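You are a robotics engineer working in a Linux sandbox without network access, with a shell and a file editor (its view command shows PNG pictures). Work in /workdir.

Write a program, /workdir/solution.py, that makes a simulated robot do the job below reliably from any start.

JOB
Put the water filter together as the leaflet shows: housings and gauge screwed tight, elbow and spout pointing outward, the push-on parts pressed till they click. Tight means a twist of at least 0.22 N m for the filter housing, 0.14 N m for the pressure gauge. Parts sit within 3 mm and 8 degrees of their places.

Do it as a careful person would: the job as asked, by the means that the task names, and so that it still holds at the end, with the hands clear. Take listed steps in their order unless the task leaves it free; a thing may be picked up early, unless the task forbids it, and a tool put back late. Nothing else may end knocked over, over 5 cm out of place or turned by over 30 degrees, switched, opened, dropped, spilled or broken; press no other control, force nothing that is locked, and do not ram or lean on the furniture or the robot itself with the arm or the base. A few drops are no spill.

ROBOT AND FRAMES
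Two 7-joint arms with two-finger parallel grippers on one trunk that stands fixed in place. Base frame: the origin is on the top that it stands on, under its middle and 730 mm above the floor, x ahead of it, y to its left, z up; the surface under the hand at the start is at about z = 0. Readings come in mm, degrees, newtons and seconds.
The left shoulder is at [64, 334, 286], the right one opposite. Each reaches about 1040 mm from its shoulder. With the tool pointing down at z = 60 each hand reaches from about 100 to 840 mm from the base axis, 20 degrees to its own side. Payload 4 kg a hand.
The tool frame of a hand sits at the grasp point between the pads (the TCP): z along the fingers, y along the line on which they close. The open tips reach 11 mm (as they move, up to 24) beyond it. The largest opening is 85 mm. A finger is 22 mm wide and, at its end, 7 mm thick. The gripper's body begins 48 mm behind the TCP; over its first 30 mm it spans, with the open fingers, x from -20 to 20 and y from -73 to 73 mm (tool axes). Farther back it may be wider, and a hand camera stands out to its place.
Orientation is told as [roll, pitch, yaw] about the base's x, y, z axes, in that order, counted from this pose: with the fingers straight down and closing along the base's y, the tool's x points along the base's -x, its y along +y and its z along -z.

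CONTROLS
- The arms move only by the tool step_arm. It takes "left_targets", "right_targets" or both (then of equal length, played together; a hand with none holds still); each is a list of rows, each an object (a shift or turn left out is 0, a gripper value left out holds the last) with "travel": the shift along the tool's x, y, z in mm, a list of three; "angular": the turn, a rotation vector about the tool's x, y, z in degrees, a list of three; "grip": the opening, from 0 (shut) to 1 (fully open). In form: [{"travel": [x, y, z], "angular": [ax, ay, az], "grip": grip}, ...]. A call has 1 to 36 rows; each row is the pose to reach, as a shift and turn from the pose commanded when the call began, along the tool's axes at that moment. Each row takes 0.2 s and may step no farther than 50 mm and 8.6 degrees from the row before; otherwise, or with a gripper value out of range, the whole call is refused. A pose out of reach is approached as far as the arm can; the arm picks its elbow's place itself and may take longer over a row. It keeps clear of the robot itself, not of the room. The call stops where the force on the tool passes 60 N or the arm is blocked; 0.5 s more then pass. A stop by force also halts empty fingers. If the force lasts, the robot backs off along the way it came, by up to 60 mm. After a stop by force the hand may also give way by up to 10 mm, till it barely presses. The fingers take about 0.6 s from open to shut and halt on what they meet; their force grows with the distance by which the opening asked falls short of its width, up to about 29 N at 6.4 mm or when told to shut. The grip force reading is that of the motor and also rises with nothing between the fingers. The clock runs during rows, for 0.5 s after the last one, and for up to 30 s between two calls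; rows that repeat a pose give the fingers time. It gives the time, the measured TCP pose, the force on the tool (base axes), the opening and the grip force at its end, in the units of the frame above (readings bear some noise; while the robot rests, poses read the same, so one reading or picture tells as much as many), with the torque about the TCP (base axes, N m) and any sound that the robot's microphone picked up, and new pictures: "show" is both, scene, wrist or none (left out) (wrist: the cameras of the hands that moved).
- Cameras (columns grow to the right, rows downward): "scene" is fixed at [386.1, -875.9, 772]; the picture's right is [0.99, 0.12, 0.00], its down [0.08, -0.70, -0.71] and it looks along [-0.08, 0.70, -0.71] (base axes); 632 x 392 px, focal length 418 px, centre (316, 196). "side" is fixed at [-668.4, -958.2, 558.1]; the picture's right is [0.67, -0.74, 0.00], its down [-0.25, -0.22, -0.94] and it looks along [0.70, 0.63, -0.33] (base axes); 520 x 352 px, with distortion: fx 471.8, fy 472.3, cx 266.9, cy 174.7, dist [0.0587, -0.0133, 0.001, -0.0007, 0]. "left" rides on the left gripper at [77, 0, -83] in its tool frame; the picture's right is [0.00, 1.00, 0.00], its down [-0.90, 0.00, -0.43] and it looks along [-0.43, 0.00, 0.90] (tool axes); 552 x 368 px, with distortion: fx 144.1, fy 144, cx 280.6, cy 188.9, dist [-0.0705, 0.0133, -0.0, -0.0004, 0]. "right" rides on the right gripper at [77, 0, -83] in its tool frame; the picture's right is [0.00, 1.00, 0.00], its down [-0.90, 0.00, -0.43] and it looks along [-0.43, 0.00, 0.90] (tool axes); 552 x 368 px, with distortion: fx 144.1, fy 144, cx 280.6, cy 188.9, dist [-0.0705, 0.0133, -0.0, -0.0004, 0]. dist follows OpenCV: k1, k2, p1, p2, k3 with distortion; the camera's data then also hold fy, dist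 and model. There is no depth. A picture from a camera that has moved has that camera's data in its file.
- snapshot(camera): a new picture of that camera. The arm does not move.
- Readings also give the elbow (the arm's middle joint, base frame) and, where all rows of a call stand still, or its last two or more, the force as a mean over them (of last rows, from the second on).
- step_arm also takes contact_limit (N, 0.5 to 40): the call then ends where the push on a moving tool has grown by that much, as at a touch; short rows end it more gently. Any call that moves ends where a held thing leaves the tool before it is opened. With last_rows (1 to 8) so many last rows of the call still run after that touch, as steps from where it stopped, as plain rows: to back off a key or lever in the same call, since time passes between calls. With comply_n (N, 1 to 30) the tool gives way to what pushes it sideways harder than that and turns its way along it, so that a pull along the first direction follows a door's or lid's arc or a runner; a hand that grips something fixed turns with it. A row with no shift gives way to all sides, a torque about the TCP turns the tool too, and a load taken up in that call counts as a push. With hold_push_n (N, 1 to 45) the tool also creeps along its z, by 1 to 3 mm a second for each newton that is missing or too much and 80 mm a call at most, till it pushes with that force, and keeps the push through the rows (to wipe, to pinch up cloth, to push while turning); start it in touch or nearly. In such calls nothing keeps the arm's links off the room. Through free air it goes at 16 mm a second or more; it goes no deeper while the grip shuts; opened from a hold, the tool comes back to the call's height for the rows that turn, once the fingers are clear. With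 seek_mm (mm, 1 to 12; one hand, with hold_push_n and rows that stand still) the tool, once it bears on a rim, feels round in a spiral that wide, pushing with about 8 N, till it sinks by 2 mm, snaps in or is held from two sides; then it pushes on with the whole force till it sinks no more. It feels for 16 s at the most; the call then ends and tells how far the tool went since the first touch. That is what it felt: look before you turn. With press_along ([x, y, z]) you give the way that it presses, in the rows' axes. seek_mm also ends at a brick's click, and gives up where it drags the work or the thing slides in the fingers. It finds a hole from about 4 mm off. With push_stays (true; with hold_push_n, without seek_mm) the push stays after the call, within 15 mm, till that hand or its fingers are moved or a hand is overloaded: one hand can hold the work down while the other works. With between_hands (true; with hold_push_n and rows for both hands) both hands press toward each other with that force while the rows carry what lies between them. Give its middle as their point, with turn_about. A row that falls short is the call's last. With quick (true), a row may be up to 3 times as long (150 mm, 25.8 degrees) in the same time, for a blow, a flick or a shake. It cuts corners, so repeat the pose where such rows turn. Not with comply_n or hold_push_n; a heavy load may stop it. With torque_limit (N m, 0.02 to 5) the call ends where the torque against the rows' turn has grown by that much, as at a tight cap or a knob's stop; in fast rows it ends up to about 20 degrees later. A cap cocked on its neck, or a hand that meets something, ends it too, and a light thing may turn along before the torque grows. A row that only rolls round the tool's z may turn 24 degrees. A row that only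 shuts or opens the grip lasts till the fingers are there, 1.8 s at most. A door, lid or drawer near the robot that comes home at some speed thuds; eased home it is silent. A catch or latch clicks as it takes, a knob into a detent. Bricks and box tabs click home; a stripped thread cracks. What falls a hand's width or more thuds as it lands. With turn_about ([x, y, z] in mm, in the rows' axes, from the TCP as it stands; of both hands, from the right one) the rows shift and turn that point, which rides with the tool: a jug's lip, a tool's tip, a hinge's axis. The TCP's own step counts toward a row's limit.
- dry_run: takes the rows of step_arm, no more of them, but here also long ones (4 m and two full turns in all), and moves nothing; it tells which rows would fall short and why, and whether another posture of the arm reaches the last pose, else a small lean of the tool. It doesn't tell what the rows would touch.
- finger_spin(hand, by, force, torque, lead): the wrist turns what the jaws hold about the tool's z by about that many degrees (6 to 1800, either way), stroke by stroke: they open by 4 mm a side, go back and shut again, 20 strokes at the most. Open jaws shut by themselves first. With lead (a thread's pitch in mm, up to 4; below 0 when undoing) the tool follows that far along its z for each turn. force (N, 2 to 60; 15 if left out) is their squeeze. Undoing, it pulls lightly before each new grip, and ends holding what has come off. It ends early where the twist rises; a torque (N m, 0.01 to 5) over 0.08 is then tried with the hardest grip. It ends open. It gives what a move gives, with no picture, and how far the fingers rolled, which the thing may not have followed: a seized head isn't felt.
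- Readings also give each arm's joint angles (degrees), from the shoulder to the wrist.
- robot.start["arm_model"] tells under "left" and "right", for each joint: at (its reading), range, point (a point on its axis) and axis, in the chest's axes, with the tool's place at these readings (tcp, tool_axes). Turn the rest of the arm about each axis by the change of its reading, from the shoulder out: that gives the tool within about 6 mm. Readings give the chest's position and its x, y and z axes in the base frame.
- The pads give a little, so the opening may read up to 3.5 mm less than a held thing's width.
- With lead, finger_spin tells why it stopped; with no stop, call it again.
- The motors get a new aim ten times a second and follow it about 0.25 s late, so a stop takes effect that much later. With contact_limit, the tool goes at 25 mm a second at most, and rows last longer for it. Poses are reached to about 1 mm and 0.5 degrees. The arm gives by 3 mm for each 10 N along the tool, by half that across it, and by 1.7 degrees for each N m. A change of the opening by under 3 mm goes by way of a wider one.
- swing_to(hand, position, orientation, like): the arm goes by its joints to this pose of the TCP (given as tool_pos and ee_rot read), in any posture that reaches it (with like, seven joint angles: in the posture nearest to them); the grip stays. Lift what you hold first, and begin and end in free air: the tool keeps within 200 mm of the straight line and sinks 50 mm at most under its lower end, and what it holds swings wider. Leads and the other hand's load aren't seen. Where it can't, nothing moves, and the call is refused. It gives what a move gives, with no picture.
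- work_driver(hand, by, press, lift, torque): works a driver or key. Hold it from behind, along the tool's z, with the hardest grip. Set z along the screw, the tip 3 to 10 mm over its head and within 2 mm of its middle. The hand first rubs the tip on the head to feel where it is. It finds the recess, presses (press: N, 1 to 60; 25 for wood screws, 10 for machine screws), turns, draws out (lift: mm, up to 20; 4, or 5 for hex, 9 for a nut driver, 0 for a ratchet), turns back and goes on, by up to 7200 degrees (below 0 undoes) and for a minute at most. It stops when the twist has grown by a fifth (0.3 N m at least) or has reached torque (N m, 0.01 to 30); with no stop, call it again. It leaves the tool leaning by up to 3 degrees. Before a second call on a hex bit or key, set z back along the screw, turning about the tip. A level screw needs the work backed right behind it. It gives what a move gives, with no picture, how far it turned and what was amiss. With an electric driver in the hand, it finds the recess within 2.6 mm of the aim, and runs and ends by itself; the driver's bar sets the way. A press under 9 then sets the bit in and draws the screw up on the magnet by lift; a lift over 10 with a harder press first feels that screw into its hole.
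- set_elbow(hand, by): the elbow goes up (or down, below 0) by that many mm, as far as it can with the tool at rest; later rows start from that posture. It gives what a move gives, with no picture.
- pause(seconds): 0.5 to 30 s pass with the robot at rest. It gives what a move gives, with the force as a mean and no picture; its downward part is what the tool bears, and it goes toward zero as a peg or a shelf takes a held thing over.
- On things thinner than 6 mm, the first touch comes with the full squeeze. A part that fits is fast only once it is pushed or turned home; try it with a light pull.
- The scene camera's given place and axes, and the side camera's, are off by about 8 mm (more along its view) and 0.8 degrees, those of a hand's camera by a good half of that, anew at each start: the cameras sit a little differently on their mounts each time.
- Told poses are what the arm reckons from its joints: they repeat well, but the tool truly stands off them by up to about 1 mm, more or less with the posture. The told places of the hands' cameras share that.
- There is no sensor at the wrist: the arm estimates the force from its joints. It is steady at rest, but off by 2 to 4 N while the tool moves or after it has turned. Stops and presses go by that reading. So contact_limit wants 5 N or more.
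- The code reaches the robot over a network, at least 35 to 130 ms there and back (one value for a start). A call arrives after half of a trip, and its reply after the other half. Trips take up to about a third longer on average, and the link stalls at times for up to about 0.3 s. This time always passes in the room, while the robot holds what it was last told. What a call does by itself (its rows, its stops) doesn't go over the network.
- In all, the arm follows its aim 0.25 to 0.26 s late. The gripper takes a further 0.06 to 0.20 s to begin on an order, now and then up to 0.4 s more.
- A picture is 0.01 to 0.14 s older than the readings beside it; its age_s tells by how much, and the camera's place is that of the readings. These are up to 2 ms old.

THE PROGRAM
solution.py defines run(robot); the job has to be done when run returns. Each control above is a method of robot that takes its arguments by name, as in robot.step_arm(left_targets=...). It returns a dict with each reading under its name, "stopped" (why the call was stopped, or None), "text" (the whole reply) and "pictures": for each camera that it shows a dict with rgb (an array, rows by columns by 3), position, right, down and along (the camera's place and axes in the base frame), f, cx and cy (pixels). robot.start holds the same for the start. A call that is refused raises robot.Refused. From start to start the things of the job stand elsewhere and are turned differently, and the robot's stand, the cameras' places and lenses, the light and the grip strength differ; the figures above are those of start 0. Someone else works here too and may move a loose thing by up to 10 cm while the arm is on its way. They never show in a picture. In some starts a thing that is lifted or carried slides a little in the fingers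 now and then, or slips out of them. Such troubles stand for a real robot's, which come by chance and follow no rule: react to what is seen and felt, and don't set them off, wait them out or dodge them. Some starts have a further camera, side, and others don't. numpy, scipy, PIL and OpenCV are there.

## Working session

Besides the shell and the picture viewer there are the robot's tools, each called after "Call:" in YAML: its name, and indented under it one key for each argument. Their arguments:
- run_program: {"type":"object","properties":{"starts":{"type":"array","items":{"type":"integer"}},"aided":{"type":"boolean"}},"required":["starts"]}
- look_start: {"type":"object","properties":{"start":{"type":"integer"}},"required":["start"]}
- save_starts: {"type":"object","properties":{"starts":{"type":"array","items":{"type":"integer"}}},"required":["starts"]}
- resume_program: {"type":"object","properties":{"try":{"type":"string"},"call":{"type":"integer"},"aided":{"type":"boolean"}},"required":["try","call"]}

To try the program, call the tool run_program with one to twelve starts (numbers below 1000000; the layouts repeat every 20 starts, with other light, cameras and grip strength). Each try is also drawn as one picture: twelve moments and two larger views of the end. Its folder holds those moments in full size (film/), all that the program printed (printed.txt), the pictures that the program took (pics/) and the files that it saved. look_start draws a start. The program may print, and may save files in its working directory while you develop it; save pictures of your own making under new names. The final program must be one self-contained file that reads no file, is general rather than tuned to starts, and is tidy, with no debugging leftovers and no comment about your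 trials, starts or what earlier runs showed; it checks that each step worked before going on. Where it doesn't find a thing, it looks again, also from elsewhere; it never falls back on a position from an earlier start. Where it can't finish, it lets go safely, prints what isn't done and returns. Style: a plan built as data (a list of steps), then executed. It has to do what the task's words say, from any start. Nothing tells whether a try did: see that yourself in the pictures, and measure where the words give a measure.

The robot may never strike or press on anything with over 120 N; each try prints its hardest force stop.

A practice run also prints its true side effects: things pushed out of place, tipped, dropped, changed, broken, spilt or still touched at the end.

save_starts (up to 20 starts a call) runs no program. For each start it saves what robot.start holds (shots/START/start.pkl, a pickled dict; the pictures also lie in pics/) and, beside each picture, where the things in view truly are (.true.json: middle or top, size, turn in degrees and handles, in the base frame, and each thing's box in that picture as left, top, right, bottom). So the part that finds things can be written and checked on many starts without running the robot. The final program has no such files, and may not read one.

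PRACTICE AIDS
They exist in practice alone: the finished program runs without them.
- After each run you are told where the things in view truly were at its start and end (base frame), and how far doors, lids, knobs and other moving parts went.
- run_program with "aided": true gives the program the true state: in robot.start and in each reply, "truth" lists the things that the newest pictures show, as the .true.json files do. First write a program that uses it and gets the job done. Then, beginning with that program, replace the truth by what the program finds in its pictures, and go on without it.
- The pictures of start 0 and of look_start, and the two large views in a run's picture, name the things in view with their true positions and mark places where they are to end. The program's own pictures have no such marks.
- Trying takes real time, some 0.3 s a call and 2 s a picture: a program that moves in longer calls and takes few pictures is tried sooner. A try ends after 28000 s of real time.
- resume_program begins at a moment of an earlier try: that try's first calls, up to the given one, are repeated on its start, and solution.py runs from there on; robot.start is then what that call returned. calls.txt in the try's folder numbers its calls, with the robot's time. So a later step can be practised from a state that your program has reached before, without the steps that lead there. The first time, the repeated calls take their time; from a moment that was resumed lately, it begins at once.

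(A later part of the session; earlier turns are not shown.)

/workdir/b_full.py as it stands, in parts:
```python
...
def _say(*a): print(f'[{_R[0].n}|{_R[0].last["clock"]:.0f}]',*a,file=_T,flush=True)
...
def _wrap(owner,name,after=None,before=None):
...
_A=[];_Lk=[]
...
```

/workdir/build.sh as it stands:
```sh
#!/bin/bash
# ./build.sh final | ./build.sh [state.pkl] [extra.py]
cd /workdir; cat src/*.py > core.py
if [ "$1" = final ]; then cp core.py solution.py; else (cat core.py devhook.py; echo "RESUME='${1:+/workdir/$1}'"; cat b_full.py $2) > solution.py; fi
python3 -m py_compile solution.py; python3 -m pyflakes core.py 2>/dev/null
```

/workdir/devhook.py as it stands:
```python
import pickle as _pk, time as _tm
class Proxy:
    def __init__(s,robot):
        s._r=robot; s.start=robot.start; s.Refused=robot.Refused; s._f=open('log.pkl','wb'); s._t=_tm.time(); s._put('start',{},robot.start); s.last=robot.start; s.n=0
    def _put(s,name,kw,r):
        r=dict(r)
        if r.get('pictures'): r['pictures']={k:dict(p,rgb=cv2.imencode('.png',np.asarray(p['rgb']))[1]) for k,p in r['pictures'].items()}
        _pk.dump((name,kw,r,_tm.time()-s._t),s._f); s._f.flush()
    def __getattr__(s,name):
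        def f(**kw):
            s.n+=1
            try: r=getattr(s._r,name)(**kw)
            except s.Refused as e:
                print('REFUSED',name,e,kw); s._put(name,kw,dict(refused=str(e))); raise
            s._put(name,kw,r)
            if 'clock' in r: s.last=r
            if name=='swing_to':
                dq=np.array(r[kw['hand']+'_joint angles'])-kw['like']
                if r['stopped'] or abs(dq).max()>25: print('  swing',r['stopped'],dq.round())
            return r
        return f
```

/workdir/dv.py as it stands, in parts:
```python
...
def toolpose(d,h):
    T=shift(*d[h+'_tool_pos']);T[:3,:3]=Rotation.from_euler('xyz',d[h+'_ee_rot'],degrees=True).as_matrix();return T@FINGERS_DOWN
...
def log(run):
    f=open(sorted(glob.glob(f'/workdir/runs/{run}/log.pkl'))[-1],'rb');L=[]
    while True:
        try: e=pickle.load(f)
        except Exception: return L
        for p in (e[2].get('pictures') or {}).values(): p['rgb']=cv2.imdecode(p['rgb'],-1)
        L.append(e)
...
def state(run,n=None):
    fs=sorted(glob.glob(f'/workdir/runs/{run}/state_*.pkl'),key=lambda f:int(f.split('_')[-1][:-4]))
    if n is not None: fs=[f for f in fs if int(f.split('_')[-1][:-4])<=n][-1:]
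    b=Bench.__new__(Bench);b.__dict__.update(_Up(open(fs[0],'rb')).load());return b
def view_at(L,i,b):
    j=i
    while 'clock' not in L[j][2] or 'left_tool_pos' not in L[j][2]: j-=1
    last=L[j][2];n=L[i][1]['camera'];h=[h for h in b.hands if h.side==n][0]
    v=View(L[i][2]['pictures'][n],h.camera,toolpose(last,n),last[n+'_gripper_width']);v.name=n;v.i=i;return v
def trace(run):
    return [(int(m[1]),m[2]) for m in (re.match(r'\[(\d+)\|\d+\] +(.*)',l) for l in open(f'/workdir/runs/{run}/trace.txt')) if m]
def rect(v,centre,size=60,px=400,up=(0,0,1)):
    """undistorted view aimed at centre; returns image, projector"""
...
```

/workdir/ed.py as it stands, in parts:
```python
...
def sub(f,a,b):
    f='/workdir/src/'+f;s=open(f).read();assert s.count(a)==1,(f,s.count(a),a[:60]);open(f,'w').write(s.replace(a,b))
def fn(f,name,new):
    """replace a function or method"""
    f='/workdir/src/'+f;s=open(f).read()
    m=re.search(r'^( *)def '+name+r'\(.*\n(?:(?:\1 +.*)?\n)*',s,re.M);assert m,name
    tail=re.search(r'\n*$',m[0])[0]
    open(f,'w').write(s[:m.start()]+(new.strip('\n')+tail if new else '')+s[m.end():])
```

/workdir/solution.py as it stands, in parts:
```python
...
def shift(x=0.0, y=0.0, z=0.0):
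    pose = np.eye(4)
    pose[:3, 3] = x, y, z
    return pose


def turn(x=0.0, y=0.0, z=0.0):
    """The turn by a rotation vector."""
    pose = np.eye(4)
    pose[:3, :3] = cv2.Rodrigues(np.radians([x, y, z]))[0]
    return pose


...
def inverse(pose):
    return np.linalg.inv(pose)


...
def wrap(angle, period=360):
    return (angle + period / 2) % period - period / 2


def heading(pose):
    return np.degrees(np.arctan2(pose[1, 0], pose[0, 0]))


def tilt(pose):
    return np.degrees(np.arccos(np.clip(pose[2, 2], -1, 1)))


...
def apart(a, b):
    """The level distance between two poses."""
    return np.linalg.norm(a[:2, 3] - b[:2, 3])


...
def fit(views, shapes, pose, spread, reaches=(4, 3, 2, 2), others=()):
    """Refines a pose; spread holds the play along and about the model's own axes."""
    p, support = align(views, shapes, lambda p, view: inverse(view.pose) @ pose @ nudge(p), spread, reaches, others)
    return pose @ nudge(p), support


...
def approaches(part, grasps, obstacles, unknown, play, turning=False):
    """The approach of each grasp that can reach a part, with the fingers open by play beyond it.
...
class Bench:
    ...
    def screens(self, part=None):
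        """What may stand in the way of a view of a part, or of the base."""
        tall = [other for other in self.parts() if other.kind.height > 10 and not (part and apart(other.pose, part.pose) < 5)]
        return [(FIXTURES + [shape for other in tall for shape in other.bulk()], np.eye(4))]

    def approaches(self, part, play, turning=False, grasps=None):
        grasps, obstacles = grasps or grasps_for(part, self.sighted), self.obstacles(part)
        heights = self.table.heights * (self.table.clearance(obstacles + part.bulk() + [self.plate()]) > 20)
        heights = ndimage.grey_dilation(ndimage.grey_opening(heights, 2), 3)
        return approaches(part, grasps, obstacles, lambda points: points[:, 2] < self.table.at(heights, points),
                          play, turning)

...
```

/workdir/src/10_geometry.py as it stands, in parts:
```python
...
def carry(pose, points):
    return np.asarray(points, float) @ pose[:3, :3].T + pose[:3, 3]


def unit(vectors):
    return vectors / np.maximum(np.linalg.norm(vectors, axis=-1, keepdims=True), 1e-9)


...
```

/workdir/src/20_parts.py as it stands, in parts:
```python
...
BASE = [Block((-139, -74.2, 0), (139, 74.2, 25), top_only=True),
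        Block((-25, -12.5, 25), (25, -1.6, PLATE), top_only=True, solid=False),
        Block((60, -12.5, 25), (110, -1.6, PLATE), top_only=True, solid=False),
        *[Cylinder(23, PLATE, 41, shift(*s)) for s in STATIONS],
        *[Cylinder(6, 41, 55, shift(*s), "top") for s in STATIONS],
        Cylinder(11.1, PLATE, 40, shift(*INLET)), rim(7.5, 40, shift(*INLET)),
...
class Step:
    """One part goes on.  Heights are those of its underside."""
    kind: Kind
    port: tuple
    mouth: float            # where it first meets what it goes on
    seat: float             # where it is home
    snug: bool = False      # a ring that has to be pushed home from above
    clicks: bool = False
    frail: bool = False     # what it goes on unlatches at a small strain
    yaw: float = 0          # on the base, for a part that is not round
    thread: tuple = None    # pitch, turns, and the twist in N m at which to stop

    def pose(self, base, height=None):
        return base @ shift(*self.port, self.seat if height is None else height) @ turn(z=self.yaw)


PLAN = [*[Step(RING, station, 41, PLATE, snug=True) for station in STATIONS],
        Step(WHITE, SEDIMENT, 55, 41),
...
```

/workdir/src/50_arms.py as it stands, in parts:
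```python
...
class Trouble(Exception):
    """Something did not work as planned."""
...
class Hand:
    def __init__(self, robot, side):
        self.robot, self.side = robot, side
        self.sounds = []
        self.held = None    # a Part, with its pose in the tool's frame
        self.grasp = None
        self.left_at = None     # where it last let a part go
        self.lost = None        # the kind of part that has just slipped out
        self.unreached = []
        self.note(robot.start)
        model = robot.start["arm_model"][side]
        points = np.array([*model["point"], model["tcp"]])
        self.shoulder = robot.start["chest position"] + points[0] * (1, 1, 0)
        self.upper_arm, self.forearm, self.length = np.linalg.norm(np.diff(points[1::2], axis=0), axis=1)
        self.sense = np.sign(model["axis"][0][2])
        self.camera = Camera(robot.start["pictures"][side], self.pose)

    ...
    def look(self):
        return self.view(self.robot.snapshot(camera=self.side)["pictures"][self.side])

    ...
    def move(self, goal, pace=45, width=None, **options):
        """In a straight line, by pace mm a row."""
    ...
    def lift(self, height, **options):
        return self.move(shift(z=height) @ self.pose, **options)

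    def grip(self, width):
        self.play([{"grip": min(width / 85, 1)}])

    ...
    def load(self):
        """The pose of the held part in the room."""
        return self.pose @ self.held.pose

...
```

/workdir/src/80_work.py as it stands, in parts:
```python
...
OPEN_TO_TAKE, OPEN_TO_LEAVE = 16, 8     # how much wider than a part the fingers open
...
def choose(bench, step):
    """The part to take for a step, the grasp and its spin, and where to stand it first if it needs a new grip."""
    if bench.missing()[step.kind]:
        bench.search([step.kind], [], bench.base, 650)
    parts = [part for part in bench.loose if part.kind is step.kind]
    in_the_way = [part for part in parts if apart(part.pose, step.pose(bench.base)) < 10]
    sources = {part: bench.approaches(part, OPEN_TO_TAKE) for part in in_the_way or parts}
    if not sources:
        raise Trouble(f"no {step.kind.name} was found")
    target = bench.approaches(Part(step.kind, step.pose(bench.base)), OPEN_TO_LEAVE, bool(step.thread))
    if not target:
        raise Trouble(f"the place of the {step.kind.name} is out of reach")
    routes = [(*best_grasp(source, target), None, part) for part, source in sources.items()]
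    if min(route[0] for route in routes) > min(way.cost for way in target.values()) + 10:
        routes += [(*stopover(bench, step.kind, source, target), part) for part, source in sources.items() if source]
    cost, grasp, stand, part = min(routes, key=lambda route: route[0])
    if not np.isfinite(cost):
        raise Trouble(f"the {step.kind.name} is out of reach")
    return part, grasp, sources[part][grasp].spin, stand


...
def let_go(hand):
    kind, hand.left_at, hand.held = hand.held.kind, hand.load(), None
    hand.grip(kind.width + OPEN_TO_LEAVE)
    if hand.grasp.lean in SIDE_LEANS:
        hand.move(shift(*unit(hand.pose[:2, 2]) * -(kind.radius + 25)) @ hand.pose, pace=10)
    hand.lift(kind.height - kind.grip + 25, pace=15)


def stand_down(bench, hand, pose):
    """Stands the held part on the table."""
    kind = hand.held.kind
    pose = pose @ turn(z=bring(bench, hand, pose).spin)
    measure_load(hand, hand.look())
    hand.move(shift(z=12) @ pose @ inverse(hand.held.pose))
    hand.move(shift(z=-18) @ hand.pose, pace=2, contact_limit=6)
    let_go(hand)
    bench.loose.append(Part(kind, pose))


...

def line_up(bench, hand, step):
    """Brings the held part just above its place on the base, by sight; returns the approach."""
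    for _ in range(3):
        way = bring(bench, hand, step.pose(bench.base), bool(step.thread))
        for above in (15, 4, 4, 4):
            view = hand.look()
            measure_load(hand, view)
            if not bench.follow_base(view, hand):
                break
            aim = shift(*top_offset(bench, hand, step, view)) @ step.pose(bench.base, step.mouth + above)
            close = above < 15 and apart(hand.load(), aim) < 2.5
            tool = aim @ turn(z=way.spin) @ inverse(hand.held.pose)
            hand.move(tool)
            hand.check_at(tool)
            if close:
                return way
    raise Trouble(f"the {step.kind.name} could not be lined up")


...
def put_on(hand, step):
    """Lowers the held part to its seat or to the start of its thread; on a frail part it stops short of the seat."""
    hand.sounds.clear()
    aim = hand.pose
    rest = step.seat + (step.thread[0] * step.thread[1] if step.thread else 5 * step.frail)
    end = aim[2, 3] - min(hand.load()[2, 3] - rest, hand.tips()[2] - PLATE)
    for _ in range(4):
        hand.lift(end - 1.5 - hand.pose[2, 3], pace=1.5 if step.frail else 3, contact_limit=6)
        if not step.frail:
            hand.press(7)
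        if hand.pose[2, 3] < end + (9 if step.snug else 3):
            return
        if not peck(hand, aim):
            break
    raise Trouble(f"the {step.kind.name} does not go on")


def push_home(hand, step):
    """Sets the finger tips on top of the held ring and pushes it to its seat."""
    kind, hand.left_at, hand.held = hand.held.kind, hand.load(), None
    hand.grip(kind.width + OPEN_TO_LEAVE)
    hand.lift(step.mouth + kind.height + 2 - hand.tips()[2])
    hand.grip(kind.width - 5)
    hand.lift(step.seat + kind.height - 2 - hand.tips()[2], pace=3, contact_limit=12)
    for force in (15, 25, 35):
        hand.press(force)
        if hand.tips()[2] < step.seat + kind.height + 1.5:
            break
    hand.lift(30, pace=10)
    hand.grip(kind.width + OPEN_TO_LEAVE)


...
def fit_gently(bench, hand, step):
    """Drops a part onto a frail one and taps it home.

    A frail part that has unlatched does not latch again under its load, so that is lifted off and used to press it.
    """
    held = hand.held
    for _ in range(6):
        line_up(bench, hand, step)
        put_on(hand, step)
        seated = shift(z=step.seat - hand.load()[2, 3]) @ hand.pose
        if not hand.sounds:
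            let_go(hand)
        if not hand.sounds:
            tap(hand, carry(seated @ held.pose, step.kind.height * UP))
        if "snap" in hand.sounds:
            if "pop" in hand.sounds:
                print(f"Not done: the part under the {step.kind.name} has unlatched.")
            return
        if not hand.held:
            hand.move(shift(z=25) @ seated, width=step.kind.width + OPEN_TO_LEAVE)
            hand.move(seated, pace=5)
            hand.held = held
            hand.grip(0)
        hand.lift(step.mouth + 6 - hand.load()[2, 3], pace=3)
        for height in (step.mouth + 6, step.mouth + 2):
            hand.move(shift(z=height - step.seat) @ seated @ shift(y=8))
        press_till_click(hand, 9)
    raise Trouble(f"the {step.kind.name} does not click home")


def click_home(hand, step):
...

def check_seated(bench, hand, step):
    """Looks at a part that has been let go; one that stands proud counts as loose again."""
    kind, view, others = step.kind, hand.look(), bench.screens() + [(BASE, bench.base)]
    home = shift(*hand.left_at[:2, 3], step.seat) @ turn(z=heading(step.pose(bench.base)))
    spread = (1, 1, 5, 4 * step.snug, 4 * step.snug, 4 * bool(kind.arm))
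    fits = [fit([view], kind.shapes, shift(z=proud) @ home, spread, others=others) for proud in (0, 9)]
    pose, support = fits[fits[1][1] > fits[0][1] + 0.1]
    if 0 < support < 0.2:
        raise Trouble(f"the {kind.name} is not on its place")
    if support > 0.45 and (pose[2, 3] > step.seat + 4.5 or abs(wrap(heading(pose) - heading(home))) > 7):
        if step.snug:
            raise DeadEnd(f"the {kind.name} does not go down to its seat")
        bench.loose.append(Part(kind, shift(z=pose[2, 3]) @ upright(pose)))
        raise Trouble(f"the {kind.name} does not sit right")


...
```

```bash
cd /workdir; cat sheet.py; cat > t.py <<'E'
from dv import *
ims=[]
for run,ids,k in (('024_start65',(143,154,122),2),('024_start50',(123,135,106),1)):
    L=log(run);b=state(run)
    for j,i in enumerate(ids):
        v=view_at(L,i,b)
        kk=k if j<2 else k-1
        c=carry(b.base,(*STATIONS[kk],36))
        ims.append(rect(v,c,90,450)[0])
im=np.vstack([np.hstack(ims[:3]),np.hstack(ims[3:])])
cv2.imwrite('tmp/a.png',im[...,::-1])
E
python3 t.py; ls runs/024_start65; cat runs/024_start65/printed.txt | tail -5
```

```text
import sys,pickle,numpy as np
from PIL import Image
def load(f):
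    if f.endswith('.pkl'): return Image.fromarray(pickle.load(open(f,'rb'))['pic']['rgb'])
    return Image.open(f).convert('RGB')
def sheet(ims,cols,out,scale=1):
    ims=[i if isinstance(i,Image.Image) else Image.fromarray(i) for i in ims]
    ims=[i.resize((int(i.width*scale),int(i.height*scale)),Image.BICUBIC) for i in ims]
    w=max(i.width for i in ims);h=max(i.height for i in ims)
    W=Image.new('RGB',(w*cols,h*((len(ims)+cols-1)//cols)))
    for k,i in enumerate(ims): W.paste(i,(w*(k%cols),h*(k//cols)))
    W.save(out)
if __name__=='__main__':
    sheet([load(f) for f in sys.argv[3:]],int(sys.argv[1]),'/workdir/tmp/s.png',float(sys.argv[2]))
calls.txt
film
film.png
log.pkl
pics
printed.txt
solution.py
state_122.pkl
state_57.pkl
state_89.pkl
trace.txt
  File "solution.py", line 1592, in check_seated
    raise DeadEnd(f"the {kind.name} does not go down to its seat")
<run_path>.DeadEnd: the sealing ring does not go down to its seat

real 440
```

View /workdir/tmp/a.png

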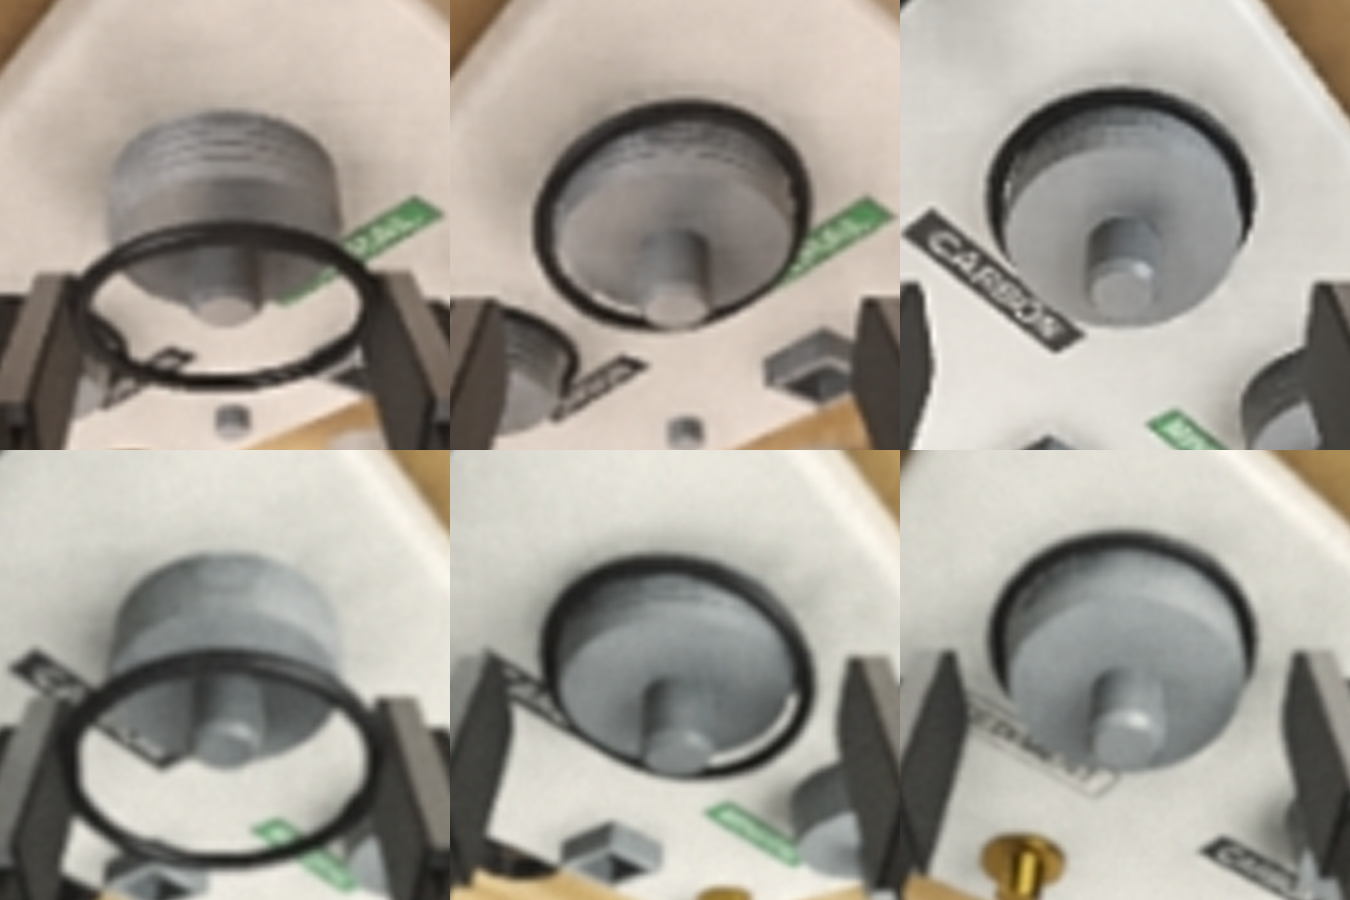

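```bash
cd /workdir; cat ins.py; cat > t.py <<'E'
from dv import *
import os
for d in sorted(glob.glob('runs/02[1-4]_*')):
    run=os.path.basename(d)
    try: T=trace(run)
    except Exception: continue
    L=None;cur=None;out=[]
    for n,s in T:
        if s.startswith('CHOOSE'): cur=s;first=True
        if cur and 'ring [' in cur and 'sealing' in cur:
            if s.startswith('press 7') and first:
                first=False;z=float(re.findall(r'-?\d+\.?\d*',s.split('->')[1])[2]);out.append(f"{cur.split(']')[1].split()[0][0]}{cur.split('lean')[1].split()[0]}:{z:.0f}")
            if s.startswith('peck'):
                L=L or log(run)
                j=n
                while 'left_tool_pos' not in L[j][2]: j-=1
                h='left' if 'left' in cur else 'right'
                P=toolpose(L[j][2],h);f=np.array(re.findall(r'-?\d+\.?\d*',s.split('found')[1])[:2],float)
                out[-1]+=f" (n{s.split()[1]} {unit(P[:2,0])@f:.1f},{unit(P[:2,1])@f:.1f})"
    print(run,' | '.join(out))
E
python3 t.py
```

```text
from dv import *
import os
# cache insertion events: last line-up view, tool pose at aim, tool pose when on, view after release
EV=[]
for run in sorted(sum([glob.glob(f'runs/{a}*') for a in sys.argv[1:]],[])):
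    run=os.path.basename(run)
    if not glob.glob(f'runs/{run}/state_*'): continue
    L=log(run);tr=trace(run);e=None
    for n,l in tr:
        if l.startswith('STEP'):
            if e and 'on' in e and 'after' in e:
                b=state(run,n);e['base']=b.base;e['screens']=b.screens()[0][0];e['screens']=[s for s in e['screens'] if apart(s.place,PLAN[e['step']].pose(b.base))>3]
                for k in('grasp','high','view','after'): e[k]=view_at(L,e[k],b);e[k].image=None
                h=e['view'].name;e['aim']=toolpose(L[e['view'].i+1][2],h);e['on']=toolpose(L[e['on']][2],h);EV.append(e)
            e=dict(run=run,step=int(l.split()[1]),pecks=0)
        if l.startswith('follow True'): e['grasp']=n;e.pop('high',0);e['pecks']=0
        if l.startswith('base'): e['view']=n;e.setdefault('high',n)
        if l.startswith('peck'): e['pecks']+=int(l.split()[1])
        if l.startswith('on'): e['on']=n;e['load']=np.array(l.split('[')[1].split(']')[0].split(),float)
        if l.startswith('seated'): e['after']=n
pickle.dump(EV,open('tmp/ins.pkl','wb'));print(len(EV))
021_start40 
022_start42 l0:29 | l8:29 | l22:32
022_start43 r0:29 | r0:36 (n1 -0.6,0.2) | r0:28
022_start44 r0:29 | r0:29 | r-15:30
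022_start45 r0:29 | l15:37 (n2 -1.2,0.3) | r15:31
022_start46 l0:33 (n1 0.0,0.0) | l0:32 (n1 -0.9,-0.2) | l8:29
022_start47 r0:37 (n1 -1.2,0.1) | r0:35 (n1 -0.1,0.3)
022_start52 l0:30 | l0:39 (n1 0.1,-0.3) | l8:30
022_start53 
022_start54 r0:39 (n2 -0.6,0.0) | r15:30 | r22:31
022_start55 l0:29 | l0:32 | l0:34 (n5 -1.3,-0.1) | l0:29
022_start57 l8:30 | l8:30 | l0:40 (n6 -0.9,-1.1)
022_start61 r0:31 | r-15:30 | l15:31
023_start43 r0:33 | r0:35 | r0:29
023_start48 r0:30 | l8:30 | l8:31
023_start49 l8:35 | l15:32 | l22:38 | r0:40 (n1 -0.5,1.2)
023_start50 r0:40 (n11 -0.3,1.2) | r0:33 | r0:37 (n2 -0.8,-0.7)
023_start51 l8:32 | r0:28 | l15:40 (n8 -2.4,-0.3)
023_start53 r0:34 | l15:34 | r-15:32
023_start56 l0:32 | l0:28 | l0:29
023_start58 l8:36 (n1 -0.7,-0.5) | l8:35 | l8:29
023_start59 l8:29 | l0:28 | l15:40 (n12 -1.4,-1.0)
023_start65 r0:28 | l15:33 | r15:33
023_start67 r0:33 | r0:34 | l30:36
023_start72 l0:27 | l0:28 | l8:32
024_start50 r0:41 (n13 -1.1,1.4) | r8:36
024_start51 l8:30 | l15:36 | l22:39
024_start65 l15:33 | r8:36 | l22:33
```

```bash
cd /workdir; cat > pecks.py <<'E'
from dv import *
import os
from collections import defaultdict
R=defaultdict(list)
for d in sorted(sum([glob.glob(f'runs/{a}*') for a in sys.argv[1:]],[])):
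    run=os.path.basename(d)
    try: T=trace(run)
    except Exception: continue
    L=None;cur=None
    for n,s in T:
        if s.startswith('CHOOSE'): cur=s;first=True;name=s.split('[')[0].split()[-1]
        if cur:
            if s.startswith('press 7') and first:
                first=False;z=float(re.findall(r'-?\d+\.?\d*',s.split('->')[1])[2]);R[name].append(f"{z:.0f}")
            if s.startswith('peck'):
                L=L or log(run)
                j=n
                while 'left_tool_pos' not in L[j][2]: j-=1
                h='left' if 'left' in cur else 'right'
                P=toolpose(L[j][2],h);f=np.array(re.findall(r'-?\d+\.?\d*',s.split('found')[1])[:2],float)
                R[name].append(f"(n{s.split()[1]} {unit(P[:2,0])@f:.1f},{unit(P[:2,1])@f:.1f})")
for k,v in R.items(): print(k,' '.join(v))
E
python3 pecks.py 022 023 | grep -v ^ring
```

```text
cartridge 41 41 41 41 57 41 41 41 41 41 41 41 41 41 42 41 42 41 41 41 41 41 42 41 41 41 55 (n1 -0.4,0.6) 41 41 41 41 44 41 45 (n37 1.3,0.9) 41 41 41 41 41 41 41 41 41 41 41 51 (n1 1.2,0.0) (n37 0.1,1.2) 45 (n37 -0.2,1.1) 41 41 41 41 41 41 41 41 41 41 41 41 41
cap 132 132 132 131 132 131 132 131 131 132 131 132 133 139 (n4 -0.8,-0.5) 131 131 139 (n9 -1.4,0.7) 139 (n8 -1.3,-0.8) 132 132 132 131 131 131 132 132 132 131 132 132
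housing 39 41 39 41 39 41 40 40 41 41
```

```bash
cd /workdir; cat > t.py <<'E'
from dv import *
import os
from collections import defaultdict
R=defaultdict(list)
for d in sorted(glob.glob('runs/02[2-4]_*')):
    run=os.path.basename(d)
    try: T=trace(run)
    except Exception: continue
    L=log(run);cur=None
    for n,s in T:
        if s.startswith('CHOOSE'): cur=s;first=True;name=s.split('[')[0].split()[-1];h='left' if 'left' in cur else 'right'
        if s.startswith('base'): nb=n
        if s.startswith('on '):
            A=toolpose(L[nb+1][2],h);P=toolpose(L[n][2],h);f=(P-A)[:2,3];F=np.array(L[n][2][h+'_force'])[:2]-L[nb+1][2][h+'_force'][:2]
            R[name,h].append((unit(P[:2,0])@f,unit(P[:2,1])@f,unit(P[:2,0])@F,unit(P[:2,1])@F))
for k,v in sorted(R.items()): print(k,len(v),np.mean(v,0),np.std(v,0))
E
python3 t.py
```

```text
('cap', 'left') 22 [ 0.3   0.02 -0.72  0.49] [0.66 0.54 2.87 2.04]
('cap', 'right') 8 [ 0.61 -0.23 -1.33 -0.29] [0.48 0.41 1.57 0.73]
('cartridge', 'left') 42 [ 0.11  0.09 -1.35 -0.05] [0.49 0.39 1.5  2.  ]
('cartridge', 'right') 14 [-0.02 -0.2  -1.87 -0.08] [0.46 0.4  2.   2.04]
('housing', 'left') 6 [-0.78  0.97 -1.37 -1.58] [0.74 0.6  3.46 2.36]
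('housing', 'right') 4 [-0.6   0.57  1.41 -4.2 ] [0.3  0.65 1.67 2.1 ]
('ring', 'left') 44 [-0.48 -0.04 -2.12 -0.05] [0.66 0.44 1.98 2.19]
('ring', 'right') 33 [-0.34  0.17 -1.48  0.07] [0.54 0.53 2.16 2.18]
```

```bash
cd /workdir; cat ed.py; cat > t.py <<'E'
from ed import *
W='src/80_work.py'
fn(W,'push_home','''def ease_over(bench, hand, step):
    """A ring that catches on its socket's rim swings up between the pads, so it is shifted towards its raised side."""
    for depth in (3.5, 6):
        hand.lift(step.mouth - depth - hand.load()[2, 3], pace=1.5, contact_limit=6)
        before = hand.load()
        pose, _ = fit([hand.look()], step.kind.shapes, before, (0.3, 0.3, 0.3, 0, 10, 0), others=[(BASE, bench.base)])
        hand.held.pose = inverse(hand.pose) @ pose
        raised = (before - pose)[:2, 2]
        if np.linalg.norm(raised) < 0.05:
            return
        hand.move(shift(*1.3 * unit(raised)) @ hand.pose)
''')
sub(W,"end + (9 if step.snug else 3)","end + 3")
sub(W,'''        line_up(bench, hand, step)
        put_on(hand, step)
        if step.clicks:
            click_home(hand, step)
        elif step.snug:
            push_home(hand, step)
''','''        line_up(bench, hand, step)
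        if step.swings:
            ease_over(bench, hand, step)
        put_on(hand, step)
        if step.clicks:
            click_home(hand, step)
''')
sub(W,"    kind, hand.left_at, hand.held = hand.held.kind, hand.load(), None\n    hand.grip(kind.width + OPEN_TO_LEAVE)\n    if","    kind, hand.released, hand.held = hand.held.kind, (hand.pose, hand.held), None\n    hand.grip(kind.width + OPEN_TO_LEAVE)\n    if")
sub(W,'''def stand_down(''','''def take_back(hand):
    """Grips the part that was let go last in the same way again."""
    tool, held = hand.released
    hand.move(shift(z=25) @ tool, width=held.kind.width + OPEN_TO_LEAVE)
    hand.move(tool, pace=5, contact_limit=10)
    hand.held = held
    hand.grip(0)


def stand_down(''')
sub(W,'''        if not hand.held:
            hand.move(shift(z=25) @ seated, width=step.kind.width + OPEN_TO_LEAVE)
            hand.move(seated, pace=5)
            hand.held = held
            hand.grip(0)
''','''        if not hand.held:
            hand.released = seated, held
            take_back(hand)
''')
fn(W,'check_seated','''def check_seated(bench, hand, step):
    """Looks at a part that has been let go; one that stands proud or askew is taken back."""
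    kind, view, others = step.kind, hand.look(), bench.screens() + [(BASE, bench.base)]
    tool, held = hand.released
    home = shift(*(tool @ held.pose)[:2, 3], step.seat) @ turn(z=heading(step.pose(bench.base)))
    spread = (1, 1, 5, 6 * step.swings, 6 * step.swings, 4 * bool(kind.arm))
    fits = [fit([view], kind.shapes, shift(z=proud) @ home, spread, others=others) for proud in (0, 9)]
    pose, support = fits[fits[1][1] > fits[0][1] + 0.1]
    if 0 < support < 0.2:
        raise Trouble(f"the {kind.name} is not on its place")
    if support > 0.45 and (pose[2, 3] > step.seat + 4.5 or abs(wrap(heading(pose) - heading(home))) > 7):
        take_back(hand)
        raise Trouble(f"the {kind.name} does not sit right")
''')
sub(W,'''    parts = [part for part in bench.loose if part.kind is step.kind]
    in_the_way = [part for part in parts if apart(part.pose, step.pose(bench.base)) < 10]
    sources = {part: bench.approaches(part, OPEN_TO_TAKE) for part in in_the_way or parts}
''','''    sources = {part: bench.approaches(part, OPEN_TO_TAKE) for part in bench.loose if part.kind is step.kind}
''')
sub('src/20_parts.py','snug: bool = False      # a ring that has to be pushed home from above','swings: bool = False    # it tips between the pads at the lightest touch')
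sub('src/20_parts.py','snug=True','swings=True')
sub('src/50_arms.py','self.left_at = None     # where it last let a part go','self.released = None    # its pose and its load when it last let go')
E
python3 t.py
cat >> b_full.py <<'E'
_wrap(None,'ease_over',lambda r,b,bench,hand,*a:_say(' ease',(inverse(b)@hand.pose)[:3,3],'tilt %.1f'%tilt(hand.load()),_A[-1][0],'sup %.2f'%_A[-1][1]),lambda bench,hand,*a:hand.pose)
E
sed -i 's/lambda r,b,s,views,\*a:_say(.SEARCH./lambda r,b,s,kinds,views,*a:_say("SEARCH"/' b_full.py; ./build.sh; grep -n "left_at\|snug" solution.py
```

```text
import re
def sub(f,a,b):
    f='/workdir/src/'+f;s=open(f).read();assert s.count(a)==1,(f,s.count(a),a[:60]);open(f,'w').write(s.replace(a,b))
def fn(f,name,new):
    """replace a function or method"""
    f='/workdir/src/'+f;s=open(f).read()
    m=re.search(r'^( *)def '+name+r'\(.*\n(?:(?:\1 +.*)?\n)*',s,re.M);assert m,name
    tail=re.search(r'\n*$',m[0])[0]
    open(f,'w').write(s[:m.start()]+(new.strip('\n')+tail if new else '')+s[m.end():])
344:    snug: bool = False      # a ring that has to be pushed home from above
354:PLAN = [*[Step(RING, station, 41, PLATE, snug=True) for station in STATIONS],
820:        self.left_at = None     # where it last let a part go
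1384:    kind, hand.left_at, hand.held = hand.held.kind, hand.load(), None
1455:        if hand.pose[2, 3] < end + (9 if step.snug else 3):
1464:    kind, hand.left_at, hand.held = hand.held.kind, hand.load(), None
1584:    home = shift(*hand.left_at[:2, 3], step.seat) @ turn(z=heading(step.pose(bench.base)))
1585:    spread = (1, 1, 5, 4 * step.snug, 4 * step.snug, 4 * bool(kind.arm))
1591:        if step.snug:
1633:        elif step.snug:Traceback (most recent call last):
  File "/workdir/t.py", line 3, in <module>
    fn(W,'push_home','''def ease_over(bench, hand, step):
    ~~^^^^^^^^^^^^^^^^^^^^^^^^^^^^^^^^^^^^^^^^^^^^^^^^^^^
        """A ring that catches on its socket's rim swings up between the pads, so it is shifted towards its raised side."""
        ^^^^^^^^^^^^^^^^^^^^^^^^^^^^^^^^^^^^^^^^^^^^^^^^^^^^^^^^^^^^^^^^^^^^^^^^^^^^^^^^^^^^^^^^^^^^^^^^^^^^^^^^^^^^^^^^^^^
    ...<8 lines>...
            hand.move(shift(*1.3 * unit(raised)) @ hand.pose)
            ^^^^^^^^^^^^^^^^^^^^^^^^^^^^^^^^^^^^^^^^^^^^^^^^^
    ''')
    ^^^^
  File "/workdir/ed.py", line 6, in fn
    f='/workdir/src/'+f;s=open(f).read()
                          ~~~~^^^
FileNotFoundError: [Errno 2] No such file or directory: '/workdir/src/src/80_work.py'
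```

```bash
cd /workdir; sed -i "s#'src/#'#g" t.py; python3 t.py; ./build.sh; grep -n "left_at\|snug" solution.py; grep -n SEARCH b_full.py
```

```text
23:_wrap(Bench,'search',lambda r,b,s,kinds,views,*a:_say("SEARCH",len(views),'missing',[k.name for k in s.missing()],[(p.kind.name,_p(p.pose).round().astype(int).tolist()) for p in s.loose if p not in b]),lambda s,*a:list(s.loose))
```

Call:
run_program:
  starts: [65,50,44,67,72,58]
  aided: true

```text
start 65: the program ran to its end; ended at 2096 s after 1042 calls; force stops 0; side effects: none; picture: runs/025_start65/film.png
truly, at the start (base frame, mm): filter base middle [255.0, 30.0, 28.0], turned -90.0 degrees; sealing ring middle [207.0, 444.0, 19.0], turned 88.0 degrees; white cartridge middle [96.0, 65.0, 49.0], turned 74.0 degrees; centering cap middle [16.0, 134.0, 8.0], turned -120.0 degrees; sealing ring middle [204.0, 364.0, 19.0], turned 88.0 degrees; black cartridge middle [353.0, 236.0, 49.0], turned 93.0 degrees; centering cap middle [444.0, 42.0, 8.0], turned 173.0 degrees; sealing ring middle [201.0, 285.0, 19.0], turned 88.0 degrees; green cartridge middle [447.0, -36.0, 49.0], turned -11.0 degrees; centering cap middle [316.0, 327.0, 8.0], turned 12.0 degrees; inlet screen middle [381.0, 153.0, 12.0], turned 8.0 degrees; spout collar middle [239.0, -175.0, 4.0], turned -156.0 degrees; filter housing middle [441.0, -114.0, 62.0], turned -10.0 degrees; filter housing middle [351.0, -308.0, 62.0], turned -85.0 degrees; filter housing middle [187.0, -296.0, 62.0], turned 105.0 degrees; inlet elbow middle [153.0, -156.0, 20.0], turned 143.0 degrees
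truly, at the end (base frame, mm): filter base middle [254.0, 32.0, 28.0], turned -90.0 degrees; sealing ring middle [285.0, 116.0, 28.0], turned 7.0 degrees; white cartridge middle [285.0, 116.0, 90.0], turned 113.0 degrees; centering cap middle [284.0, -53.0, 139.0], turned -170.0 degrees; sealing ring middle [284.0, -54.0, 28.0], turned 26.0 degrees; black cartridge middle [284.0, 32.0, 90.0], turned 93.0 degrees; centering cap middle [285.0, 116.0, 139.0], turned -166.0 degrees; sealing ring middle [285.0, 32.0, 28.0], turned 179.0 degrees; green cartridge middle [284.0, -53.0, 90.0], turned -21.0 degrees; centering cap middle [284.0, 32.0, 139.0], turned 32.0 degrees; inlet screen middle [209.0, 148.0, 38.0], turned -33.0 degrees; spout collar middle [208.0, -85.0, 30.0], turned 153.0 degrees; filter housing middle [285.0, 116.0, 92.0], turned 106.0 degrees; filter housing middle [284.0, 31.0, 92.0], turned 64.0 degrees; filter housing middle [284.0, -54.0, 94.0], turned 78.0 degrees; inlet elbow middle [209.0, 157.0, 46.0], turned -90.0 degrees
  swing None [-30.   1. -29.  -1.  -0.  -0.   1.]
Stopped: no spout was found. Not done: spout
real 2648

start 50: the program ran to its end; ended at 1120 s after 605 calls; force stops 0; side effects: none; picture: runs/025_start50/film.png
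truly, at the start (base frame, mm): filter base middle [255.0, -120.0, 28.0], turned -90.0 degrees; sealing ring middle [196.0, 233.0, 19.0], turned 93.0 degrees; white cartridge middle [323.0, 61.0, 49.0], turned 99.0 degrees; centering cap middle [400.0, -132.0, 8.0], turned -65.0 degrees; sealing ring middle [200.0, 153.0, 19.0], turned 93.0 degrees; black cartridge middle [312.0, 311.0, 49.0], turned 64.0 degrees; centering cap middle [327.0, 146.0, 8.0], turned -162.0 degrees; sealing ring middle [203.0, 73.0, 19.0], turned 93.0 degrees; green cartridge middle [428.0, 88.0, 49.0], turned -177.0 degrees; centering cap middle [98.0, 27.0, 8.0], turned -31.0 degrees; inlet screen middle [338.0, -440.0, 12.0], turned -180.0 degrees; spout collar middle [139.0, -193.0, 4.0], turned -164.0 degrees; filter housing middle [303.0, -338.0, 62.0], turned -55.0 degrees; filter housing middle [502.0, -547.0, 62.0], turned -59.0 degrees; filter housing middle [27.0, -503.0, 62.0], turned -35.0 degrees; inlet elbow middle [154.0, -418.0, 20.0], turned 80.0 degrees
truly, at the end (base frame, mm): filter base middle [257.0, -120.0, 28.0], turned -92.0 degrees; sealing ring middle [287.0, -122.0, 28.0], turned 153.0 degrees; white cartridge middle [290.0, -36.0, 90.0], turned 87.0 degrees; centering cap middle [290.0, -36.0, 139.0], turned -47.0 degrees; sealing ring middle [290.0, -36.0, 28.0], turned 78.0 degrees; black cartridge middle [288.0, -121.0, 90.0], turned 2.0 degrees; centering cap middle [288.0, -122.0, 139.0], turned 178.0 degrees; sealing ring middle [285.0, -206.0, 28.0], turned 90.0 degrees; green cartridge middle [285.0, -206.0, 90.0], turned 141.0 degrees; centering cap middle [285.0, -205.0, 139.0], turned -22.0 degrees; inlet screen middle [338.0, -440.0,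 12.0], turned -180.0 degrees; spout collar middle [139.0, -193.0, 4.0], turned -164.0 degrees; filter housing middle [290.0, -36.0, 92.0], turned 96.0 degrees; filter housing middle [287.0, -121.0, 92.0], turned 108.0 degrees; filter housing middle [161.0, -658.0, 28.0], turned 19.0 degrees; inlet elbow middle [154.0, -418.0, 20.0], turned 80.0 degrees
  swing stopped (right hand): the held thing left the tool; the commanded pose is now the measured one [ 2. -0.  2.  0.  0. -0.  0.]
Stopped: no filter housing was found. Not done: filter housing, spout collar, valve, inlet screen, pressure gauge, month marker, valve knob, inlet elbow, spout
real 1230

start 44: the program ran to its end; ended at 785 s after 418 calls; force stops 0; side effects: none; picture: runs/025_start44/film.png
truly, at the start (base frame, mm): filter base middle [532.0, -127.0, 28.0], turned 179.0 degrees; sealing ring middle [776.0, -474.0, 19.0], turned -43.0 degrees; white cartridge middle [538.0, -573.0, 49.0], turned -45.0 degrees; centering cap middle [381.0, -329.0, 8.0], turned -138.0 degrees; sealing ring middle [718.0, -419.0, 19.0], turned -43.0 degrees; black cartridge middle [484.0, -529.0, 49.0], turned 12.0 degrees; centering cap middle [599.0, -490.0, 8.0], turned -6.0 degrees; sealing ring middle [660.0, -364.0, 19.0], turned -43.0 degrees; green cartridge middle [468.0, -446.0, 49.0], turned 103.0 degrees; centering cap middle [809.0, -242.0, 8.0], turned 127.0 degrees; inlet screen middle [365.0, -267.0, 12.0], turned 153.0 degrees; spout collar middle [110.0, -7.0, 4.0], turned -106.0 degrees; filter housing middle [109.0, -209.0, 62.0], turned -96.0 degrees; filter housing middle [231.0, -332.0, 62.0], turned -80.0 degrees; filter housing middle [376.0, 46.0, 62.0], turned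 110.0 degrees; inlet elbow middle [315.0, 126.0, 20.0], turned -40.0 degrees
truly, at the end (base frame, mm): filter base middle [529.0, -129.0, 28.0], turned 177.0 degrees; sealing ring middle [443.0, -155.0, 28.0], turned -17.0 degrees; white cartridge middle [613.0, -163.0, 90.0], turned 1.0 degrees; centering cap middle [528.0, -159.0, 139.0], turned -101.0 degrees; sealing ring middle [528.0, -159.0, 28.0], turned -16.0 degrees; black cartridge middle [528.0, -160.0, 90.0], turned 109.0 degrees; centering cap middle [613.0, -164.0, 139.0], turned 31.0 degrees; sealing ring middle [612.0, -163.0, 28.0], turned -6.0 degrees; green cartridge middle [443.0, -156.0, 90.0], turned 150.0 degrees; centering cap middle [443.0, -156.0, 139.0], turned 143.0 degrees; inlet screen middle [365.0, -267.0, 12.0], turned 153.0 degrees; spout collar middle [110.0, -7.0, 4.0], turned -106.0 degrees; filter housing middle [443.0, -155.0, 94.0], turned -59.0 degrees; filter housing middle [528.0, -159.0, 92.0], turned 84.0 degrees; filter housing middle [613.0, -163.0, 92.0], turned -163.0 degrees; inlet elbow middle [315.0, 126.0, 20.0], turned -40.0 degrees
Stopped: the filter housing does not sit right. Not done: filter housing, spout collar, valve, inlet screen, pressure gauge, month marker, valve knob, inlet elbow, spout
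real 1023

start 67: the program ran to its end; ended at 2032 s after 1443 calls; force stops 0; side effects: none; picture: runs/025_start67/film.png
truly, at the start (base frame, mm): filter base middle [188.0, -82.0, 28.0], turned -85.0 degrees; sealing ring middle [163.0, 307.0, 19.0], turned 89.0 degrees; white cartridge middle [324.0, 14.0, 49.0], turned -34.0 degrees; centering cap middle [320.0, 416.0, 8.0], turned -166.0 degrees; sealing ring middle [162.0, 227.0, 19.0], turned 89.0 degrees; black cartridge middle [52.0, 204.0, 49.0], turned -121.0 degrees; centering cap middle [294.0, 251.0, 8.0], turned -78.0 degrees; sealing ring middle [161.0, 147.0, 19.0], turned 89.0 degrees; green cartridge middle [386.0, 138.0, 49.0], turned -53.0 degrees; centering cap middle [303.0, 324.0, 8.0], turned -52.0 degrees; inlet screen middle [414.0, -299.0, 12.0], turned -105.0 degrees; spout collar middle [-25.0, -242.0, 4.0], turned 34.0 degrees; filter housing middle [447.0, -48.0, 62.0], turned 140.0 degrees; filter housing middle [467.0, -261.0, 62.0], turned 88.0 degrees; filter housing middle [410.0, -494.0, 62.0], turned 46.0 degrees; inlet elbow middle [26.0, -115.0, 20.0], turned -129.0 degrees
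truly, at the end (base frame, mm): filter base middle [189.0, -85.0, 28.0], turned -89.0 degrees; sealing ring middle [220.0, -169.0, 28.0], turned 156.0 degrees; white cartridge middle [219.0, 0.0, 90.0], turned -53.0 degrees; centering cap middle [219.0, -1.0, 139.0], turned 104.0 degrees; sealing ring middle [219.0, -85.0, 28.0], turned 127.0 degrees; black cartridge middle [220.0, -85.0, 90.0], turned 170.0 degrees; centering cap middle [220.0, -84.0, 139.0], turned -68.0 degrees; sealing ring middle [219.0, -1.0, 28.0], turned 81.0 degrees; green cartridge middle [221.0, -170.0, 90.0], turned -103.0 degrees; centering cap middle [221.0, -170.0, 139.0], turned -82.0 degrees; inlet screen middle [142.0, 31.0, 38.0], turned -89.0 degrees; spout collar middle [145.0, -202.0, 30.0], turned 85.0 degrees; filter housing middle [218.0, 0.0, 92.0], turned -131.0 degrees; filter housing middle [219.0, -85.0, 92.0], turned -124.0 degrees; filter housing middle [220.0, -170.0, 92.0], turned -142.0 degrees; inlet elbow middle [142.0, 40.0, 46.0], turned -90.0 degrees
REFUSED swing_to it found no way there; nothing moved {'hand': 'left', 'position': [140.98864455531609, -143.9686500537599, 215.8987413305384], 'orientation': [0.09999999999999994, -7.999999999999986, 2.5947436730502362], 'like': [85.43174168800229, 27.547331576719476, 0.0, 88.17141281219308, 0.0, 64.10487457617943, 91.97885370148666]}
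  swing None [-33.   1. -33.  -1.   1.   0.  -1.]
real 2935

start 72: the program ran to its end; ended at 777 s after 460 calls; force stops 0; side effects: none; picture: runs/025_start72/film.png
truly, at the start (base frame, mm): filter base middle [246.0, 484.0, 28.0], turned -89.0 degrees; sealing ring middle [229.0, 849.0, 19.0], turned 97.0 degrees; white cartridge middle [393.0, 522.0, 49.0], turned 11.0 degrees; centering cap middle [71.0, 559.0, 8.0], turned 119.0 degrees; sealing ring middle [239.0, 769.0, 19.0], turned 97.0 degrees; black cartridge middle [422.0, 838.0, 49.0], turned -92.0 degrees; centering cap middle [345.0, 757.0, 8.0], turned 35.0 degrees; sealing ring middle [249.0, 690.0, 19.0], turned 97.0 degrees; green cartridge middle [66.0, 849.0, 49.0], turned -61.0 degrees; centering cap middle [523.0, 518.0, 8.0], turned 157.0 degrees; inlet screen middle [102.0, 492.0, 12.0], turned -107.0 degrees; spout collar middle [350.0, 281.0, 4.0], turned -93.0 degrees; filter housing middle [340.0, 150.0, 62.0], turned -27.0 degrees; filter housing middle [498.0, 126.0, 62.0], turned 122.0 degrees; filter housing middle [348.0, 60.0, 62.0], turned -75.0 degrees; inlet elbow middle [414.0, 439.0, 20.0], turned 164.0 degrees
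truly, at the end (base frame, mm): filter base middle [247.0, 484.0, 28.0], turned -89.0 degrees; sealing ring middle [279.0, 400.0, 28.0], turned 89.0 degrees; white cartridge middle [275.0, 570.0, 90.0], turned 32.0 degrees; centering cap middle [278.0, 400.0, 139.0], turned 52.0 degrees; sealing ring middle [277.0, 485.0, 28.0], turned 108.0 degrees; black cartridge middle [277.0, 485.0, 90.0], turned -101.0 degrees; centering cap middle [277.0, 485.0, 139.0], turned 6.0 degrees; sealing ring middle [275.0, 569.0, 28.0], turned 18.0 degrees; green cartridge middle [278.0, 400.0, 90.0], turned -109.0 degrees; centering cap middle [275.0, 570.0, 139.0], turned -172.0 degrees; inlet screen middle [102.0, 492.0, 12.0], turned -107.0 degrees; spout collar middle [203.0, 368.0, 30.0], turned -72.0 degrees; filter housing middle [275.0, 570.0, 92.0], turned 155.0 degrees; filter housing middle [278.0, 400.0, 92.0], turned -67.0 degrees; filter housing middle [277.0, 485.0, 92.0], turned 107.0 degrees; inlet elbow middle [414.0, 439.0, 20.0], turned 164.0 degrees
Stopped: the place of the valve is out of reach. Not done: valve, inlet screen, pressure gauge, month marker, valve knob, inlet elbow, spout
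real 1007

start 58: the program ran to its end; ended at 1358 s after 686 calls; force stops 0; side effects: none; picture: runs/025_start58/film.png
truly, at the start (base frame, mm): filter base middle [243.0, 367.0, 28.0], turned -88.0 degrees; sealing ring middle [104.0, 713.0, 19.0], turned 89.0 degrees; white cartridge middle [411.0, 425.0, 49.0], turned 104.0 degrees; centering cap middle [320.0, 659.0, 8.0], turned 142.0 degrees; sealing ring middle [102.0, 633.0, 19.0], turned 89.0 degrees; black cartridge middle [339.0, 758.0, 49.0], turned -65.0 degrees; centering cap middle [393.0, 627.0, 8.0], turned -82.0 degrees; sealing ring middle [101.0, 553.0, 19.0], turned 89.0 degrees; green cartridge middle [274.0, 567.0, 49.0], turned -170.0 degrees; centering cap middle [276.0, 929.0, 8.0], turned -110.0 degrees; inlet screen middle [154.0, -1.0, 12.0], turned 26.0 degrees; spout collar middle [55.0, 166.0, 4.0], turned 14.0 degrees; filter housing middle [393.0, 279.0, 62.0], turned -56.0 degrees; filter housing middle [564.0, 210.0, 62.0], turned 56.0 degrees; filter housing middle [237.0, 26.0, 62.0], turned -141.0 degrees; inlet elbow middle [420.0, 362.0, 20.0], turned 96.0 degrees
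truly, at the end (base frame, mm): filter base middle [243.0, 367.0, 28.0], turned -88.0 degrees; sealing ring middle [273.0, 368.0, 28.0], turned 3.0 degrees; white cartridge middle [270.0, 453.0, 90.0], turned 115.0 degrees; centering cap middle [174.0, 708.0, 8.0], turned 160.0 degrees; sealing ring middle [276.0, 283.0, 28.0], turned 40.0 degrees; black cartridge middle [273.0, 368.0, 90.0], turned -83.0 degrees; centering cap middle [271.0, 454.0, 139.0], turned -90.0 degrees; sealing ring middle [270.0, 453.0, 28.0], turned 90.0 degrees; green cartridge middle [276.0, 283.0, 90.0], turned 101.0 degrees; centering cap middle [273.0, 368.0, 139.0], turned 161.0 degrees; inlet screen middle [154.0, -1.0, 12.0], turned 26.0 degrees; spout collar middle [55.0, 166.0, 4.0], turned 14.0 degrees; filter housing middle [393.0, 279.0, 62.0], turned -56.0 degrees; filter housing middle [564.0, 210.0, 62.0], turned 56.0 degrees; filter housing middle [237.0, 26.0, 62.0], turned -141.0 degrees; inlet elbow middle [420.0, 362.0, 20.0], turned 96.0 degrees
  swing None [-28.   1. -28.  -1.  -0.  -0.   1.]
  swing stopped (left hand): the held thing left the tool; the commanded pose is now the measured one [-5.  0. -5. -0.  0. -0.  0.]
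  swing None [25. -1. 26.  1. -0. -0.  1.]
  swing stopped (left hand): the held thing left the tool; the commanded pose is now the measured one [ 5. -2.  0.  2. -0. -1. 19.]
  swing stopped (left hand): the held thing left the tool; the commanded pose is now the measured one [-5.  2. -4. -2.  1.  0. -2.]
  swing stopped (left hand): the held thing left the tool; the commanded pose is now the measured one [-5. -1.  1.  1. -0.  1.  7.]
  swing stopped (left hand): the held thing left the tool; the commanded pose is now the measured one [-20.   9.  -2.  -8.   0.  -1. -33.]
Stopped: no centering cap was found. Not done: centering cap, filter housing, filter housing, filter housing, spout collar, valve, inlet screen, pressure gauge, month marker, valve knob, inlet elbow, spout
real 1629
```

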